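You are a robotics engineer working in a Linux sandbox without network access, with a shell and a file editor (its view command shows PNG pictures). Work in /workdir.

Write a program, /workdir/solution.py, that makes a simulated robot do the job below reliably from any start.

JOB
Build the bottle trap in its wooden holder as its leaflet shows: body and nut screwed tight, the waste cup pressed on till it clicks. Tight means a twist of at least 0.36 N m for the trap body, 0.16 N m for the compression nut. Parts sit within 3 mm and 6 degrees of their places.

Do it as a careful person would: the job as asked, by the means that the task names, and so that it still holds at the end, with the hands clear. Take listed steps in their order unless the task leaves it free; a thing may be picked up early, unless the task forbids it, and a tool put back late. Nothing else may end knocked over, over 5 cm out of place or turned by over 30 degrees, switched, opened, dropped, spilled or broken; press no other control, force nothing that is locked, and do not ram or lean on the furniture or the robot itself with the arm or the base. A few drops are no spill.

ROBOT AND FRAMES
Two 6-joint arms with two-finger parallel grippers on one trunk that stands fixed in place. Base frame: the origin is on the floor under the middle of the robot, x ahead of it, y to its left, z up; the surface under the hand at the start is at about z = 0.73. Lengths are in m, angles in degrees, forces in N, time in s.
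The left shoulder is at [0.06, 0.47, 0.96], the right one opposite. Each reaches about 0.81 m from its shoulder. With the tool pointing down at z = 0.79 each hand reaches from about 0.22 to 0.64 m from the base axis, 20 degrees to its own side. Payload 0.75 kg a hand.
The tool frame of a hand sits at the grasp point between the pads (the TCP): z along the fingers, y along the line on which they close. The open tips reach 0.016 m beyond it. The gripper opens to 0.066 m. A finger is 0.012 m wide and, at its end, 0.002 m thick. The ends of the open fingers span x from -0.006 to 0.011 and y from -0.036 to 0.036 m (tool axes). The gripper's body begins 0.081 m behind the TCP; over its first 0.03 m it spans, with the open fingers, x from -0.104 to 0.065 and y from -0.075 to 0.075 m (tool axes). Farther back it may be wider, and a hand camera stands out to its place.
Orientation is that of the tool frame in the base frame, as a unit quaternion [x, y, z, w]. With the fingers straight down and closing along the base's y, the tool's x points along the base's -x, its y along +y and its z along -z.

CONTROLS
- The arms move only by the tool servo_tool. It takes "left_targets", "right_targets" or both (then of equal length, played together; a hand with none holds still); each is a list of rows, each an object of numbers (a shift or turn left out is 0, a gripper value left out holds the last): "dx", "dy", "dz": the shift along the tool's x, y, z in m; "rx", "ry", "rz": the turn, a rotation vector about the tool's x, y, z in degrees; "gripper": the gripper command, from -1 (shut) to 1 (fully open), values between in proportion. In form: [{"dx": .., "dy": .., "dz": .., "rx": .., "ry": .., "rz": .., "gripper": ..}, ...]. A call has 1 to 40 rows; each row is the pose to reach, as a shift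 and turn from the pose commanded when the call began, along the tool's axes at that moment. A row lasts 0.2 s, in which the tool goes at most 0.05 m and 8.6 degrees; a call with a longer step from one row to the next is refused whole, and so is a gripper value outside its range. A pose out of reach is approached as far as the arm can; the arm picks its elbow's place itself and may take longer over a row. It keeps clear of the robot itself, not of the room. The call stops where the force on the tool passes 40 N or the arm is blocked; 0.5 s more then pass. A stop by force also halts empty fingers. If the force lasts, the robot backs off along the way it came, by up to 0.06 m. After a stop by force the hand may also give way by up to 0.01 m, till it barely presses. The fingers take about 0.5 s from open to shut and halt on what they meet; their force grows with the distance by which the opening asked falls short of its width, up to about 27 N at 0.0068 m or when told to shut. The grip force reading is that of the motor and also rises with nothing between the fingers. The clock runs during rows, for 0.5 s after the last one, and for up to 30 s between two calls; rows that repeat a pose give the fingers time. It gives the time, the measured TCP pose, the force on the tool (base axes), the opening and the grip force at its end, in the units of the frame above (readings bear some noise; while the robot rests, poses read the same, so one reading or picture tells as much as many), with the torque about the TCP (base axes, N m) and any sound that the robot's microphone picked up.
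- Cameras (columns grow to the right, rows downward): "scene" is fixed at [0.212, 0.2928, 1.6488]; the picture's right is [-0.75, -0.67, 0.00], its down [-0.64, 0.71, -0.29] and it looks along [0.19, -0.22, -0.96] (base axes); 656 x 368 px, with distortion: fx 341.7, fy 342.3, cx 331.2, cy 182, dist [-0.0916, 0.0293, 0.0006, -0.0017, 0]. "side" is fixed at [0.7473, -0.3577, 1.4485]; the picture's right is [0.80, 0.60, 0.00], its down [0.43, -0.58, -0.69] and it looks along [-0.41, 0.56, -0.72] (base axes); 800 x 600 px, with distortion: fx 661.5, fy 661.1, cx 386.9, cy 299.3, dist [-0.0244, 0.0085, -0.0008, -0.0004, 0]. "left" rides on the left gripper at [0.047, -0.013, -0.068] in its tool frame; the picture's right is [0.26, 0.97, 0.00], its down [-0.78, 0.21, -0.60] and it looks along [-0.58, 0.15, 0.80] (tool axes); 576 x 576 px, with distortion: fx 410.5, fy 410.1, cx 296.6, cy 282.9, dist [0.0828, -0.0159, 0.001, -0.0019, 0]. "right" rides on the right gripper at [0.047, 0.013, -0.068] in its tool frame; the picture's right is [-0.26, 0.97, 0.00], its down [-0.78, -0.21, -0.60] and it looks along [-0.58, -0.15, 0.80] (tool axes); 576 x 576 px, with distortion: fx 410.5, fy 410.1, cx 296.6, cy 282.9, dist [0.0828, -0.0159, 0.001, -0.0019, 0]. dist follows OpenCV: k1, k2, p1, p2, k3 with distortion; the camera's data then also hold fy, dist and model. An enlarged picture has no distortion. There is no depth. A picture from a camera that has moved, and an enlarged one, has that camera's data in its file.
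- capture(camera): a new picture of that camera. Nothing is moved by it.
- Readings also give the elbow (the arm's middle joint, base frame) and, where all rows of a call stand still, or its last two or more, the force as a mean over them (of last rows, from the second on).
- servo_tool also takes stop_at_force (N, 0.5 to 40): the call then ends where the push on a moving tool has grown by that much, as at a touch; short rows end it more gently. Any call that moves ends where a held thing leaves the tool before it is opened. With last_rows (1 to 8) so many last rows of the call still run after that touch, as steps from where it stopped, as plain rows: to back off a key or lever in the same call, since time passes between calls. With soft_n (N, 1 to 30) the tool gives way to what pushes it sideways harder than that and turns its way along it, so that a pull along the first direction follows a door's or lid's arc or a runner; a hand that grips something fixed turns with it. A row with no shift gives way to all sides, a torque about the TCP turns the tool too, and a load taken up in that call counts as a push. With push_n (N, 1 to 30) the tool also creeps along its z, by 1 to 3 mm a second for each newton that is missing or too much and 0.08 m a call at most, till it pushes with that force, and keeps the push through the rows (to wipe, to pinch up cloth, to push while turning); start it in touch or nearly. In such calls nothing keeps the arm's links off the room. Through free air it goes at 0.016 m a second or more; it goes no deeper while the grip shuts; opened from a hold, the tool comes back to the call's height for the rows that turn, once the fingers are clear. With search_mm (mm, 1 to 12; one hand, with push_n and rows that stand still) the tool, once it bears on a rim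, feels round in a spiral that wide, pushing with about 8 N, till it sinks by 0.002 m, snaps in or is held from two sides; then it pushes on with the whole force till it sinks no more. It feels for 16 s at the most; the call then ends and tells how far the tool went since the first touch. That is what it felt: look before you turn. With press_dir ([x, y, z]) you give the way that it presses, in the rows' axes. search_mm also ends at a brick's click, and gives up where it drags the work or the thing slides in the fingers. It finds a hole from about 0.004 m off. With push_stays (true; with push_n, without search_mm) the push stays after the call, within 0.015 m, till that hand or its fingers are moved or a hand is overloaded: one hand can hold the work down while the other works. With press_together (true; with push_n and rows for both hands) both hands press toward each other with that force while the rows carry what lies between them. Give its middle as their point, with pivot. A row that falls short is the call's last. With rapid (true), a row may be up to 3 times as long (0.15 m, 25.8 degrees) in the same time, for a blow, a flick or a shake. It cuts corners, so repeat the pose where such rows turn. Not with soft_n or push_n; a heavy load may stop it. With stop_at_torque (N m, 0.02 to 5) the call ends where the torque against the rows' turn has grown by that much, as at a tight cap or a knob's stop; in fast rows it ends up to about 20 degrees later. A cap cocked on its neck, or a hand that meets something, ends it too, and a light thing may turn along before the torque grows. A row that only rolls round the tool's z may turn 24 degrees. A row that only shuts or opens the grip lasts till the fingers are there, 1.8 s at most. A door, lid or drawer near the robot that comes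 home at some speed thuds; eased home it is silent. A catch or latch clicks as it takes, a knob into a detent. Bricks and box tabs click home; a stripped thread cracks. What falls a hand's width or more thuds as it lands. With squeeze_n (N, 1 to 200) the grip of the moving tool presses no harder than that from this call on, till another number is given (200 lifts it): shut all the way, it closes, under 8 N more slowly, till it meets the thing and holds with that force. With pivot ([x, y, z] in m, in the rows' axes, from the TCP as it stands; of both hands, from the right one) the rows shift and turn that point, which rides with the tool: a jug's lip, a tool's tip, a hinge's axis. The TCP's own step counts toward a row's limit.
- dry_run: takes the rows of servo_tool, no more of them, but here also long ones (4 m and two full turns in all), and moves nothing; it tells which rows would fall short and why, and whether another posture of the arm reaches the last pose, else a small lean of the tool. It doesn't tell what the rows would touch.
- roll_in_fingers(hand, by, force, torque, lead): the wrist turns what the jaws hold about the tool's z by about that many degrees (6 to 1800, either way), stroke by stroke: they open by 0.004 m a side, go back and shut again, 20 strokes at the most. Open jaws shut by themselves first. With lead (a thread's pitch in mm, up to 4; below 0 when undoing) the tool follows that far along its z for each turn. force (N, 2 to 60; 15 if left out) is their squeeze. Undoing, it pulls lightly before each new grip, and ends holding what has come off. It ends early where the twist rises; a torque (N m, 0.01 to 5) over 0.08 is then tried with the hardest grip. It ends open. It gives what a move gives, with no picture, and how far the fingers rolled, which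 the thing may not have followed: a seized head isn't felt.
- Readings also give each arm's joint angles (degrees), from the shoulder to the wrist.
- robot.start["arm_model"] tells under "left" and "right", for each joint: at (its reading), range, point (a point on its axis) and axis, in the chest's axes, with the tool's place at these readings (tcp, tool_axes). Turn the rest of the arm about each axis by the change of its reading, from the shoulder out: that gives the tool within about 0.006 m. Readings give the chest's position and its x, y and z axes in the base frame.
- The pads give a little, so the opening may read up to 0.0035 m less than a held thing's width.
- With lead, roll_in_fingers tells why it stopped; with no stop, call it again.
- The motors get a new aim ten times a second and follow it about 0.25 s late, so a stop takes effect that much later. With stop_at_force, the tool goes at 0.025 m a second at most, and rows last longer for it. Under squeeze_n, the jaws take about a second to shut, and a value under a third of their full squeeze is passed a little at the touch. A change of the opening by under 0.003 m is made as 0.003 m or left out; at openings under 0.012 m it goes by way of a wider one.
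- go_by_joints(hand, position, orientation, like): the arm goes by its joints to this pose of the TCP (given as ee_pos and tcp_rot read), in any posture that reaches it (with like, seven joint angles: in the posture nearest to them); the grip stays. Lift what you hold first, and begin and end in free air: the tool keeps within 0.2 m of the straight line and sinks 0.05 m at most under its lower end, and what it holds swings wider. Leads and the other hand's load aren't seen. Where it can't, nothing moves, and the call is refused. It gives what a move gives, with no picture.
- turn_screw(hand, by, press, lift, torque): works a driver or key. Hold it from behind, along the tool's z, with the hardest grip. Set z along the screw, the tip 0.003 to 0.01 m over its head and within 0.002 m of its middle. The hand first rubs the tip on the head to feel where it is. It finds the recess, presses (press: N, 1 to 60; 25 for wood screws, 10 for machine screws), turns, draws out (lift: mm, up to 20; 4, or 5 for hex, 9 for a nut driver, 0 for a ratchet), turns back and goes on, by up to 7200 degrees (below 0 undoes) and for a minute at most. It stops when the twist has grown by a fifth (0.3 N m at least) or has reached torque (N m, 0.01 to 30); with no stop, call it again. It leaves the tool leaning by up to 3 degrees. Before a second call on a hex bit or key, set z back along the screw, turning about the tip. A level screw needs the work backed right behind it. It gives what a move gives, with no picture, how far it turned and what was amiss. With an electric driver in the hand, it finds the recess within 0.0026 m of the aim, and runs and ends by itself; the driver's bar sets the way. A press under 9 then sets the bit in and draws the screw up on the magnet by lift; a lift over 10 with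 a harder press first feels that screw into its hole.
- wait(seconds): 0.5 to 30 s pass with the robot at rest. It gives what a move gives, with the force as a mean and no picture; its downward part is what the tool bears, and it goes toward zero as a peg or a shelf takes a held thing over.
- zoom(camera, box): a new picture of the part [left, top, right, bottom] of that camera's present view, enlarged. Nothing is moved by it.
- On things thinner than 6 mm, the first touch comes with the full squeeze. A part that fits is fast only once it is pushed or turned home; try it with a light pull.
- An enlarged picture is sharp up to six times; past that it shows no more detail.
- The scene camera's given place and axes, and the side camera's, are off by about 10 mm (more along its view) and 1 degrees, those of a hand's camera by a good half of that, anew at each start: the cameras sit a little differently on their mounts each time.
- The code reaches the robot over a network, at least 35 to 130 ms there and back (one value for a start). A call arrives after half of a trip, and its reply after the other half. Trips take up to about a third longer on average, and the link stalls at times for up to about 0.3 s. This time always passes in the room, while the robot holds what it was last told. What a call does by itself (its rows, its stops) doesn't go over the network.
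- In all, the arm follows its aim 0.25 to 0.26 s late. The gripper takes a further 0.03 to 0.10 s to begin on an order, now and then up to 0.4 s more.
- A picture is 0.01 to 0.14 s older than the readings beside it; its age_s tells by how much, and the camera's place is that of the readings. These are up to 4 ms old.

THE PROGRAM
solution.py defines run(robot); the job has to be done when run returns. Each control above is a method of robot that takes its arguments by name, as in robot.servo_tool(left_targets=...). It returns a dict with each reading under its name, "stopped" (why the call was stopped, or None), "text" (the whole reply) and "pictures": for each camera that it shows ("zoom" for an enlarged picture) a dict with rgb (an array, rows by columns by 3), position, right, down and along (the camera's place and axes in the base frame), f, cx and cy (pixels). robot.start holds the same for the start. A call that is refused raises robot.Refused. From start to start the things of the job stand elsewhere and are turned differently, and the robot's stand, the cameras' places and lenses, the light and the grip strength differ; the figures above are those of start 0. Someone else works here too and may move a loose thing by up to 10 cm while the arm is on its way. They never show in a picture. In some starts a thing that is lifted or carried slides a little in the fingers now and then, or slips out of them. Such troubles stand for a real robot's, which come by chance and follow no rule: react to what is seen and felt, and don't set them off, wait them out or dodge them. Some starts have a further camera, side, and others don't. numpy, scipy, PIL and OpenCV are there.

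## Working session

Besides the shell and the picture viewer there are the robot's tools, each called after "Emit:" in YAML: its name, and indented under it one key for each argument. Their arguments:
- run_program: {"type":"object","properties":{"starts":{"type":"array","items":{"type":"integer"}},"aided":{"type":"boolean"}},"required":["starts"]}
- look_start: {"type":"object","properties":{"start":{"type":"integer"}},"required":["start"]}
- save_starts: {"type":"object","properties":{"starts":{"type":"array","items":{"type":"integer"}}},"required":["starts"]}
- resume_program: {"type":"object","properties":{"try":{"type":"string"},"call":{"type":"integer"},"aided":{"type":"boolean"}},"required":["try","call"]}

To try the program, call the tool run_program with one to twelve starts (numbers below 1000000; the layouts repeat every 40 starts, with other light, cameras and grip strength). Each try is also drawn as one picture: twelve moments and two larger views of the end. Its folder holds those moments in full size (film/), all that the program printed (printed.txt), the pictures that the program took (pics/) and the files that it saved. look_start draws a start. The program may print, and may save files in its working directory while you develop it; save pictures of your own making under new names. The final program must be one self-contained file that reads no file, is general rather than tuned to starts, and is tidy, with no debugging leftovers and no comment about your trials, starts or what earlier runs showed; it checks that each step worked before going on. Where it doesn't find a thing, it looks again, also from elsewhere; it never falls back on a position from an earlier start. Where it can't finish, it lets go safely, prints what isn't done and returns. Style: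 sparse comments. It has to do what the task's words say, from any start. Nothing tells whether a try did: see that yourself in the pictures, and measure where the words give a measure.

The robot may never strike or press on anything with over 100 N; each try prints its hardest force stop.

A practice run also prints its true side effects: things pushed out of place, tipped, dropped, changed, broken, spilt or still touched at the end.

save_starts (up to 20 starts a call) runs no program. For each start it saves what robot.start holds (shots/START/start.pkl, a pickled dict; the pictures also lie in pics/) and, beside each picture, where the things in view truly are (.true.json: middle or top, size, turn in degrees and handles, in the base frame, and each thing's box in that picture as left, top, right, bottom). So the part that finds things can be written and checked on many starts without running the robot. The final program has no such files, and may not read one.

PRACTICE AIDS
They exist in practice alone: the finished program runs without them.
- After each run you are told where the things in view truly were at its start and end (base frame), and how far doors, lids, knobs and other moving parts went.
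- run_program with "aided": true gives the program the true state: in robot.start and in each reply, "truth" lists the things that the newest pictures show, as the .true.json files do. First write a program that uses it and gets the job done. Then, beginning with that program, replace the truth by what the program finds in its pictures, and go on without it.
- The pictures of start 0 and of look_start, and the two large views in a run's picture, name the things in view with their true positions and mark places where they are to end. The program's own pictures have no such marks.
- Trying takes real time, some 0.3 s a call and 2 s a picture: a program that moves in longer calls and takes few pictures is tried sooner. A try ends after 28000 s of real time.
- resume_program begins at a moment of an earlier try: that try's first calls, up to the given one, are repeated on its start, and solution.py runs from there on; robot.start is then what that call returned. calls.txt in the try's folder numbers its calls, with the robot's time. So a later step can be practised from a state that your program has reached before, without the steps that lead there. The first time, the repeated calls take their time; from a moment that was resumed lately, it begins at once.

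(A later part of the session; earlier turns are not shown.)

View /workdir/v/a.png

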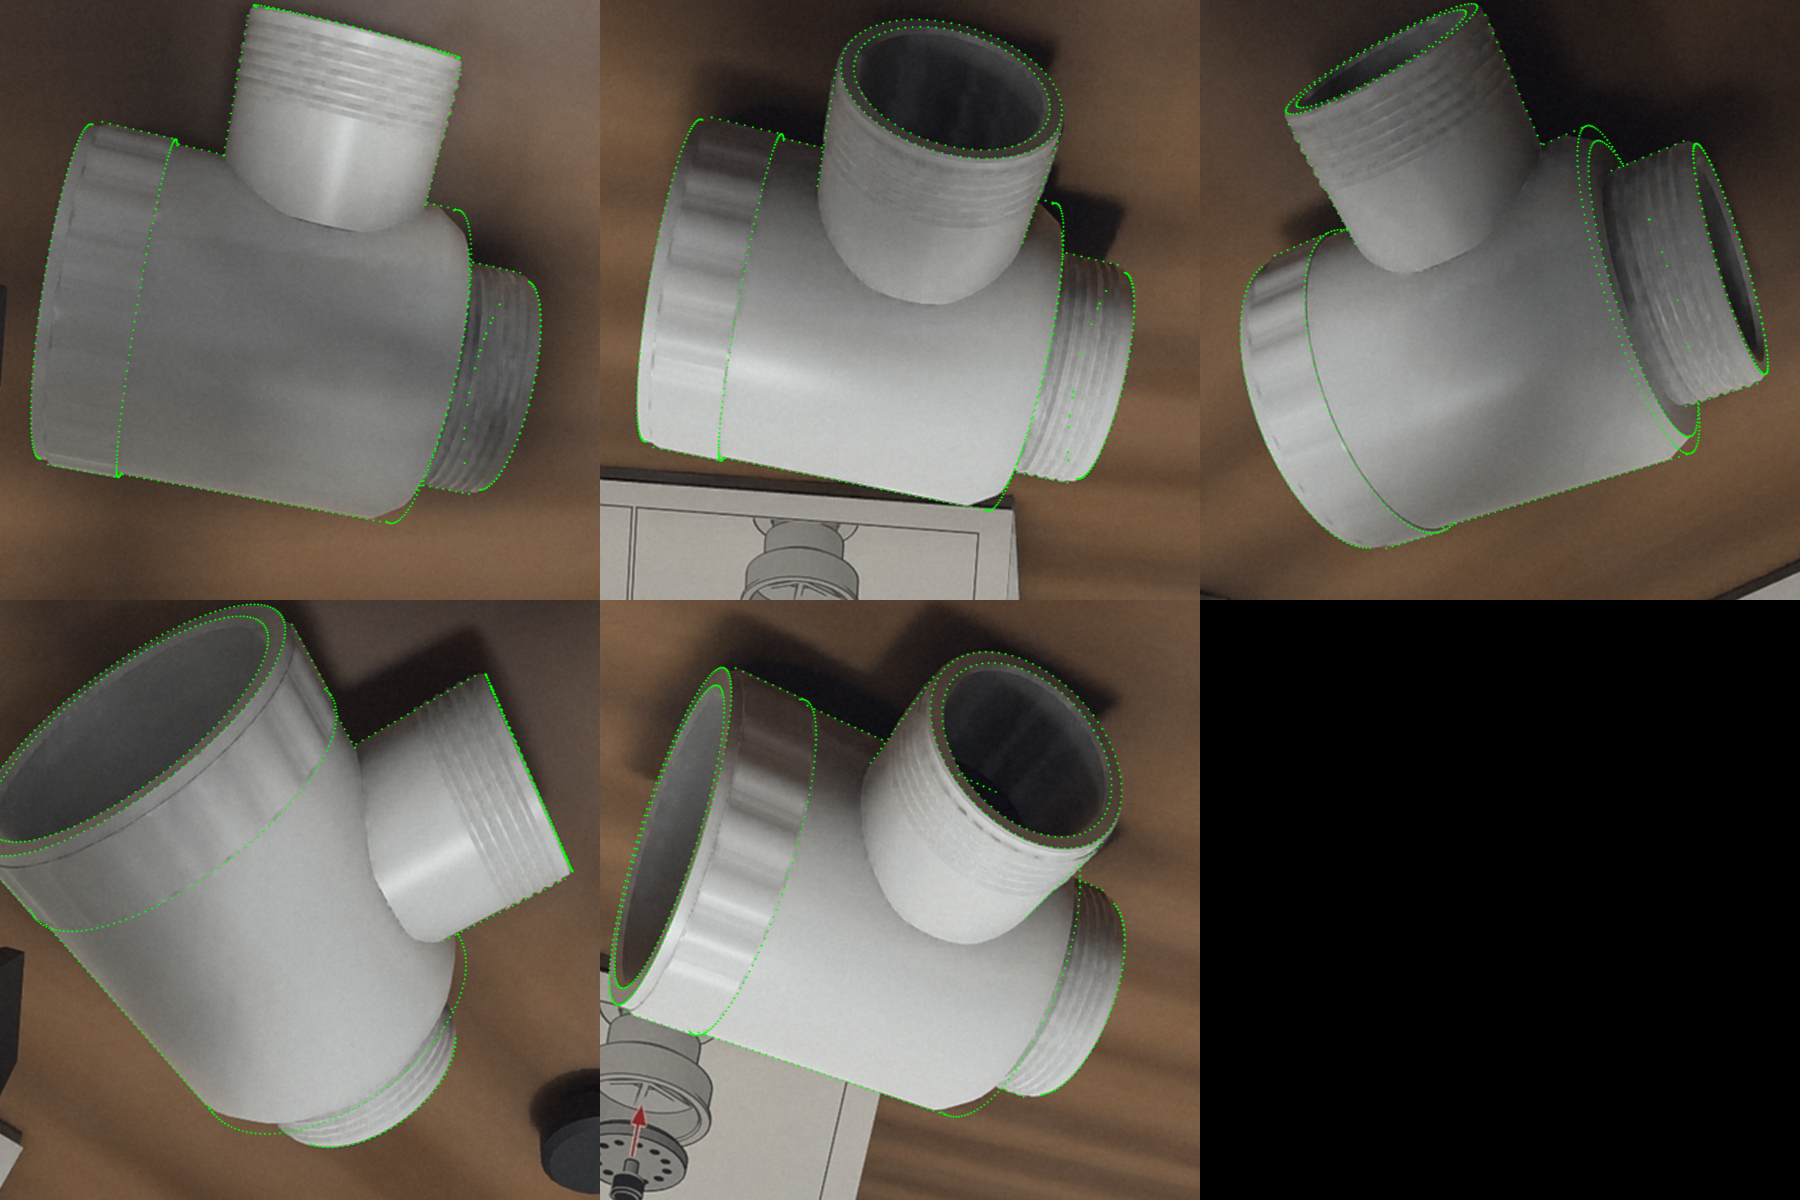

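```bash
cd /workdir; ls; ls src dev runs; cat src/p0_geo.py src/p1_vision.py
```

```text
dev
pics
rect.py
runs
shots
solution.py
src
start0
summ.py
t.py
t2.py
t2b.py
t3.py
t4.py
t5.py
util.py
v
dev:
__pycache__
base.py
bundle.py
dbg.py
dims.py
vis0.py

runs:
001_start0
003_start0
004_start0
005_start0
007_start0
007_start1
007_start2
008_start0
009_start0
010_start0
011_start0
012_start0

src:
__pycache__
p0_geo.py
p1_vision.py
p2_arm.py
from collections import namedtuple

import cv2
import numpy as np
from numpy.linalg import inv, norm
from scipy.optimize import least_squares
from scipy.spatial import ConvexHull
from scipy.spatial.transform import Rotation

MM = 1e-3
DEG = np.pi / 180
UP = np.array([0.0, 0.0, 1.0])


class Trouble(Exception):
    """A step did not work out."""


# ---------------------------------------------------------------- geometry

def pose(R=np.eye(3), p=(0, 0, 0)):
    T = np.eye(4)
    T[:3, :3], T[:3, 3] = R, p
    return T


def shift(x=0.0, y=0.0, z=0.0):
    return pose(p=(x, y, z))


def spin(axis, angle):
    """Turns about a coordinate axis, for any array of angles."""
    c, s = np.cos(angle), np.sin(angle)
    i, j = (axis + 1) % 3, (axis + 2) % 3
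    T = np.zeros(np.shape(angle) + (4, 4))
    T[..., axis, axis] = T[..., 3, 3] = 1
    T[..., i, i] = T[..., j, j] = c
    T[..., j, i], T[..., i, j] = s, -s
    return T


def rot(v):
    return Rotation.from_rotvec(v).as_matrix()


def rotvec(R):
    return Rotation.from_matrix(R).as_rotvec()


def twist(d):
    return pose(rot(d[3:]), d[:3])


def untwist(T):
    return np.concatenate([T[..., :3, 3], rotvec(T[..., :3, :3])], -1)


def apply(T, P):
    return np.asarray(P) @ np.swapaxes(T[..., :3, :3], -1, -2) + (T[..., None, :3, 3] if T.ndim > 2 else T[:3, 3])


def unit(v):
    return v / (norm(v, axis=-1, keepdims=True) + 1e-12)


def wrap(angle, period=2 * np.pi):
    return (angle + period / 2) % period - period / 2


def heading(v):
    return np.arctan2(v[..., 1], v[..., 0])


def lean_of(T):
    return np.arccos(np.clip(T[..., 2, 2], -1, 1))


def align(a, b):
    """The shortest turn that takes direction a to direction b."""
    c = np.cross(a, b)
    return rot(unit(c) * np.arctan2(norm(c), a @ b))


def between(A, B, t):
    return pose(rot(t * rotvec(B[:3, :3] @ A[:3, :3].T)) @ A[:3, :3], A[:3, 3] + t * (B[:3, 3] - A[:3, 3]))


def pointing(azimuth, lean, roll):
    """Tool axes: fingers leaning from straight down toward an azimuth, then rolled."""
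    return spin(2, azimuth) @ spin(1, np.pi - lean) @ spin(2, roll)
from p0_geo import *


# ------------------------------------------------------------------ shapes
# Sizes are given in mm. A shape is a list of solids; each yields edge points and blocks rays.

def along(segments, step):
    points, tangents = [np.zeros((0, 3))], [np.zeros((0, 3))]
    for p, q in segments:
        count = max(1, int(norm(q - p) / step))
        points.append(p + (np.arange(count)[:, None] + 0.5) / count * (q - p))
        tangents.append(np.tile(unit(q - p), (count, 1)))
    return np.vstack(points), np.vstack(tangents)


class Lathe:
    """A turned solid: its (r, z) outline and the rings of it that show as edges."""

    CELL = 0.2 * MM

    def __init__(self, outline, rings, frame=np.eye(4)):
        self.outline, self.rings, self.frame = np.array(outline) * MM, np.array(rings) * MM, frame
        self.radius, self.top = self.outline.max(0)
        self.bottom = self.outline[:, 1].min()
        cells = (self.outline - [0, self.bottom - MM]) / self.CELL
        section = np.zeros((int(cells[:, 1].max()) + 6, int(cells[:, 0].max()) + 6), np.uint8)
        cv2.fillPoly(section, [np.round(cells * 16).astype(np.int32)], 1, shift=4)
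        self.section = cv2.erode(section, np.ones((5, 5), np.uint8)).astype(bool)

    def edges(self, eye, step):
        eye, sides = apply(inv(self.frame), eye), []
        for (r0, z0), (r1, z1) in zip(self.outline[:-1], self.outline[1:]):
            if z1 - z0 > 2.5 * MM and r0 > 0:
                cosine = (r0 + (r1 - r0) / (z1 - z0) * (eye[2] - z0)) / (norm(eye[:2]) + 1e-9)
                if abs(cosine) < 1:
                    for a in heading(eye) + np.array([-1, 1]) * np.arccos(cosine):
                        out = np.array([np.cos(a), np.sin(a), 0])
                        sides.append((r0 * out + z0 * UP, r1 * out + z1 * UP))
        points, tangents = ([part] for part in along(sides, step))
        for r, z in self.rings:
            a = np.linspace(0, 2 * np.pi, max(12, int(2 * np.pi * r / step)), endpoint=False)
            points.append(np.c_[r * np.cos(a), r * np.sin(a), 0 * a + z])
            tangents.append(np.c_[-np.sin(a), np.cos(a), 0 * a])
        return apply(self.frame, np.vstack(points)), np.vstack(tangents) @ self.frame[:3, :3].T

    def blocks(self, P, eye):
        back = inv(self.frame)
        P, eye = apply(back, P), apply(back, eye)
        ray, size = unit(eye - P), np.hypot(self.radius, (self.top - self.bottom) / 2)
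        to_middle = (self.top + self.bottom) / 2 * UP - P
        closest = (to_middle * ray).sum(1)
        near = norm(to_middle - closest[:, None] * ray, axis=1) < size
        t = np.maximum(closest[near] - size, 0)[:, None] + np.arange(0, 2 * size, 0.8 * MM)
        X = P[near, None] + ray[near, None] * t[..., None]
        row = np.clip(((X[..., 2] - self.bottom + MM) / self.CELL + 0.5).astype(int), 0, len(self.section) - 1)
        column = (np.hypot(X[..., 0], X[..., 1]) / self.CELL + 0.5).astype(int)
        near[near] = self.section[row, np.minimum(column, self.section.shape[1] - 1)].any(1)
        return near

    def corners(self):
        a = np.arange(16) * np.pi / 8
        return apply(self.frame, np.vstack([np.c_[r * np.cos(a), r * np.sin(a), 0 * a + z] for r, z in self.outline]))


class Block:
    """The convex solid round some points (or none), with straight edges."""

    def __init__(self, points, segments=()):
        self.points, self.segments = np.reshape(points, (-1, 3)) * MM, np.array(segments) * MM
        self.faces = ConvexHull(self.points).equations if len(self.points) else np.array([[0, 0, 0, 1.0]])

    def edges(self, eye, step):
        return along(self.segments, step)

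    def blocks(self, P, eye):
        a, b = (X @ self.faces[:, :3].T + self.faces[:, 3] + 0.3 * MM for X in (P, eye))
        t = a / (a - b + 1e-12)
        return ~((a > 0) & (b > 0)).any(1) & (np.where(a > 0, t, 0).max(1) < np.where(b > 0, t, 1).min(1))

    def corners(self):
        return self.points


def prism(polygon, bottom, top, shown='t', solid=True):
    """shown: edges at the (t)op, at the (b)ottom and (v)ertical ones."""
    low, high = (np.c_[polygon, np.full(len(polygon), z)] for z in (bottom, top))
    edges = {'t': zip(high, np.roll(high, 1, 0)), 'b': zip(low, np.roll(low, 1, 0)), 'v': zip(low, high)}
    return Block(np.vstack([low, high]) if solid else [], [edge for kind in shown for edge in edges[kind]])


def hexagon(radius):
    a = np.arange(6) * np.pi / 3
    return radius * np.c_[np.cos(a), np.sin(a)]


def oblong(x, y):
    return [(x, -y), (x, y), (-x, y), (-x, -y)]


def ring(inner, outer, height):
    outline = [(inner, 0.8), (inner + 0.8, 0), (outer - 0.5, 0), (outer, 0.5), (outer, height - 0.5),
               (outer - 0.5, height), (inner + 0.8, height), (inner, height - 0.8)]
    return [Lathe(outline, [outline[k] for k in (0, 3, 4, 7)])]


def finger_outline(width):
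    segments = []
    for side in (-1, 1):
        y = width / MM / 2 - 0.2
        segments += [((-1.5, side * (y + 0.1), 12.4), (-13.3, side * (y + 3.36), -20)),
                     ((-0.5, side * y, 13.3), (7.8, side * y, 13.3)),
                     ((8.7, side * (y + 2.3), 12.4), (13.1, side * (y + 12.2), -10))]
    return [Block([], segments)]


def finger_solids(width):
    """The fingers with some margin, for what they hide."""
    y = width / MM / 2
    return [Block([(x, side * (y + out), z) for z, xs, outs in ((15, (-2.5, 10), (-1.2, 3)), (-45, (-24, 22), (4, 32)))
                   for x in xs for out in outs]) for side in (-1, 1)]


SHAPES = {
    'holder': [prism(oblong(54.95, 54.95), 0, 8), prism(hexagon(23.74), 10, 24, solid=False),
               Lathe([(0, 8), (41.8, 8), (41.8, 24), (0, 24)], [(41.8, 8), (41.8, 24)])]
    + [Lathe([(0, 8), (3.6, 8), (3.6, 8.5), (0, 8.5)], [(3.6, 8.5)], shift(x * MM, y * MM)) for x, y in oblong(45, 45)],
    'bowl': [Lathe([(0, 20.4), (27.15, 20.4), (27.15, 39.8), (29, 39.8), (29, 43.8), (24.5, 43.8), (24.5, 58.8),
                    (23.4, 60), (21, 60), (21, 23), (0, 23)],
                   [(27.15, 20.4), (29, 39.8), (29, 43.8), (24.5, 58.8), (23.4, 60), (21, 60)]),
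             prism(hexagon(23.2), 0, 20.4, 'bv')],
    'bowl seal': ring(25.2, 29.5, 4),
    'body': [Lathe([(26.5, 0), (28.8, 0), (28.8, 61.5), (25.5, 65), (21, 65), (21, 79), (20, 80), (17, 80), (17, 62),
                    (25.3, 62), (25.3, 1.2)], [(28.8, 0), (25.3, 1.2), (28.8, 61.5), (25.5, 65), (20.6, 79.5), (17, 80)]),
             Lathe([(14, 26), (16.8, 26), (16.8, 52), (14, 52)], [(16.8, 52), (14, 52)],
                   shift(z=42 * MM) @ spin(1, np.pi / 2))],
    'tube': [Lathe([(12.75, 0), (16, 0), (16, 66), (20, 66), (20, 68.1), (16, 68.1), (16, 104.6), (15.6, 105),
                    (12.75, 105)], [(16, 0.5), (20, 66), (20, 68.1), (16, 68.1), (16, 104.6), (12.75, 105)])],
    'tube seal': ring(16.4, 20.5, 6),
    'nut': [Lathe([(22, 0), (26.7, 0), (26.7, 23.4), (26.2, 24), (16.5, 24), (16.5, 21), (22, 21)],
                  [(26.7, 0.3), (26.4, 23.8), (16.5, 24), (16.5, 21)])],
    'cup': [Lathe([(16, 0), (19.5, 0), (19.5, 15), (27.9, 20.85), (27.9, 36), (30, 37), (30, 39), (25.8, 39),
                   (24.9, 23), (12, 17), (16, 17)], [(19.5, 0), (27.9, 20.85), (30, 39), (25.8, 39), (24.9, 23)])],
    'strainer': [Lathe([(0, 0), (23.5, 2.5), (23.5, 8.65), (2.9, 8.65), (2.9, 19.1), (6.85, 19.1), (6.85, 27.8),
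                        (5.5, 28.8), (0, 28.8)], [(23.5, 2.5), (23.5, 8.65), (6.85, 19.1), (5.5, 28.8)])],
}


# ------------------------------------------------------------------ vision

class View:
    """An undistorted picture, its camera's pose, and the things (shape, pose) that may hide others in it."""

    def __init__(self, picture, camera=None, screens=()):
        given = Rotation.from_matrix(np.c_[picture['right'], picture['down'], picture['along']]).as_matrix()
        self.given = pose(given, picture['position'])
        self.camera = self.given if camera is None else camera
        self.screens = list(screens)
        self.f, self.centre, rgb = float(picture['f']), np.array([picture['cx'], picture['cy']]), picture['rgb']
        self.size = np.array(rgb.shape[1::-1])
        self.valid = np.ones(rgb.shape[:2], np.uint8)
        if 'dist' in picture:
            lens, plain = (np.array([[self.f, 0, self.centre[0]], [0, fy, self.centre[1]], [0, 0, 1]])
                           for fy in (picture['fy'], self.f))
            maps = cv2.initUndistortRectifyMap(lens, np.array(picture['dist'], float), None, plain,
                                               rgb.shape[1::-1], cv2.CV_32FC1)
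            rgb = cv2.remap(rgb, *maps, cv2.INTER_CUBIC, borderMode=cv2.BORDER_REPLICATE)
            self.valid = cv2.remap(self.valid, *maps, cv2.INTER_NEAREST)
        self.valid = cv2.erode(self.valid, np.ones((7, 7), np.uint8), borderValue=0)
        self.rgb = rgb
        r, g, b = np.moveaxis(np.log(cv2.GaussianBlur(rgb.astype(np.float32), (0, 0), 0.8) + 25), 2, 0)
        self.tones = np.dstack([(r + g + b) / 3, r - b, g - (r + b) / 2])

    @property
    def eye(self):
        return self.camera[:3, 3]

    def pixels(self, P):
        X = apply(inv(self.camera), P)
        return X[..., :2] / np.maximum(X[..., 2:], 1e-3) * self.f + self.centre

    def rays(self, pixels):
        uv = (np.asarray(pixels) - self.centre) / self.f
        return unit(np.concatenate([uv, np.ones_like(uv[..., :1])], -1)) @ self.camera[:3, :3].T

    def shows(self, P):
        u = np.clip(self.pixels(P), 0, self.size - 1).astype(int)
        return self.valid[u[..., 1], u[..., 0]] > 0

    def outline(self, shape, T, spacing=5):
        """The points and tangents of a thing's edges that this view should show."""
        eye = apply(inv(T), self.eye)
        step = max(spacing * norm(eye) / self.f, 0.8 * MM)
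        P, D = (np.vstack(column) for column in zip(*(solid.edges(eye, step) for solid in shape)))
        P, D = apply(T, P), D @ T[:3, :3].T
        seen = self.shows(P)
        for solids, place in [(shape, T)] + self.screens:
            back = inv(place)
            for solid in solids:
                seen[seen] = ~solid.blocks(apply(back, P[seen]), apply(back, self.eye))
        return P[seen], D[seen]

    def scan(self, P, D, reach):
        """Looks across each edge point: the pixel shift per metre, the offsets of edges found, and their strengths."""
        u = self.pixels(P)
        tangent = unit(self.pixels(P + 1e-4 * D) - u)
        normal = np.c_[-tangent[:, 1], tangent[:, 0]]
        steps = np.arange(-reach - 1, reach + 1.01, 0.5)
        profile = 0
        for aside in (-2, 0, 2):
            at = (u[:, None] + normal[:, None] * steps[:, None] + aside * tangent[:, None]).astype(np.float32)
            profile += cv2.remap(self.tones, at[..., 0], at[..., 1], cv2.INTER_CUBIC, borderMode=cv2.BORDER_REPLICATE)
        slope = norm(profile[:, 2:] - profile[:, :-2], axis=2) / 3
        a, b, c = slope[:, :-2], slope[:, 1:-1], slope[:, 2:]
        peak = (b > a) & (b >= c)
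        offsets = steps[2:-2] + np.where(peak, 0.25 * (a - c) / np.minimum(a - 2 * b + c, -1e-9), 0)
        X = apply(inv(self.camera), P)
        gain = np.c_[normal, -(normal * X[:, :2]).sum(1) / X[:, 2]] * self.f / X[:, 2:] @ self.camera[:3, :3].T
        return gain, offsets, peak * b ** 2 / (b ** 2 + 0.02 ** 2)


Fit = namedtuple('Fit', 'pose score count information')


def fit(views, shape, T, spread, reaches=(12, 5, 3), prior=None):
    """Moves a shape onto the edges in the views. spread: how unsure its pose is, as a twist in its own axes."""
    prior, stiffness = T if prior is None else prior, np.diag(np.array(spread, float) ** -2)
    for reach in reaches:
        rows = []
        for view in views:
            P, D = view.outline(shape, T)
            if len(P):
                gain, offsets, strength = view.scan(P, D, reach)
                gain = gain @ T[:3, :3]
                rows.append((np.c_[gain, np.cross(apply(inv(T), P), gain)], offsets, strength))
        if not rows:
            return Fit(T, 0.0, 0, np.zeros((6, 6)))
        J, offsets, strength = (np.vstack(column) for column in zip(*rows))
        so_far, d = untwist(inv(prior) @ T), np.zeros(6)
        for blur in np.geomspace(reach / 2, max(0.6, reach / 6), 8):
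            gaps = offsets - (J @ d)[:, None]
            votes = strength * np.exp(-0.5 * (gaps / blur) ** 2)
            total = votes.sum(1)
            weighted = J.T * (0.3 * total / (total + 0.2) / blur ** 2)
            pull = weighted @ ((votes * gaps).sum(1) / (total + 1e-12))
            d += np.linalg.solve(weighted @ J + stiffness, pull - stiffness @ (so_far + d))
        T = T @ twist(d)
    hits = (strength * np.exp(-0.5 * (offsets - (J @ d)[:, None]) ** 2)).max(1)
    return Fit(T, hits.mean(), len(hits), weighted @ J)


def slide(view, shape, T, radius, count=1):
    """The best matches of a shape's outline within so many pixels, as sight lines through its middle."""
    P, D = view.outline(shape, T, 6)
    if len(P) < 8:
        return T[:3, 3], []
    u = view.pixels(P)
    bins = np.round(heading(view.pixels(P + 1e-4 * D) - u) / np.pi * 12).astype(int) % 12
    tones = cv2.GaussianBlur(view.tones, (0, 0), 1)
    gx, gy = cv2.Sobel(tones, -1, 1, 0) / 8, cv2.Sobel(tones, -1, 0, 1) / 8
    xx, xy, yy = (gx * gx).sum(2), (gx * gy).sum(2), (gy * gy).sum(2)
    votes = np.zeros((2 * radius + 1, 2 * radius + 1), np.float32)
    for k in np.unique(bins):
        c, s = np.float32([np.cos(k * np.pi / 12), np.sin(k * np.pi / 12)])
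        across = xx * s * s - 2 * xy * s * c + yy * c * c
        edge = across / (across + 12 * (xx + yy - across) + 0.015 ** 2)
        edge = np.pad(cv2.GaussianBlur(cv2.dilate(edge, np.ones((3, 3))), (0, 0), 1.5), radius)
        for x, y in np.round(u[bins == k]).astype(int):
            votes += edge[y:y + 2 * radius + 1, x:x + 2 * radius + 1]
    middle, rays = P.mean(0), []
    for _ in range(count):
        y, x = np.unravel_index(votes.argmax(), votes.shape)
        rays.append(view.rays(view.pixels(middle) + [x - radius, y - radius]))
        cv2.circle(votes, (int(x), int(y)), 8, 0, -1)
    return middle, rays


def search(view, shape, T, spread, span, level=False, count=3):
    """Fits a shape that may be up to span away from T, sideways in the view or else on its level."""
    radius = int(span * view.f / norm(T[:3, 3] - view.eye)) + 2
    middle, rays = slide(view, shape, T, radius, count)
    sight, starts = middle - view.eye, [T]
    for ray in rays:
        starts.append(shift(*ray * (sight[2] / ray[2] if level else norm(sight)) - sight) @ T)
    return max((fit([view], shape, S, spread) for S in starts), key=lambda found: found.score)
```

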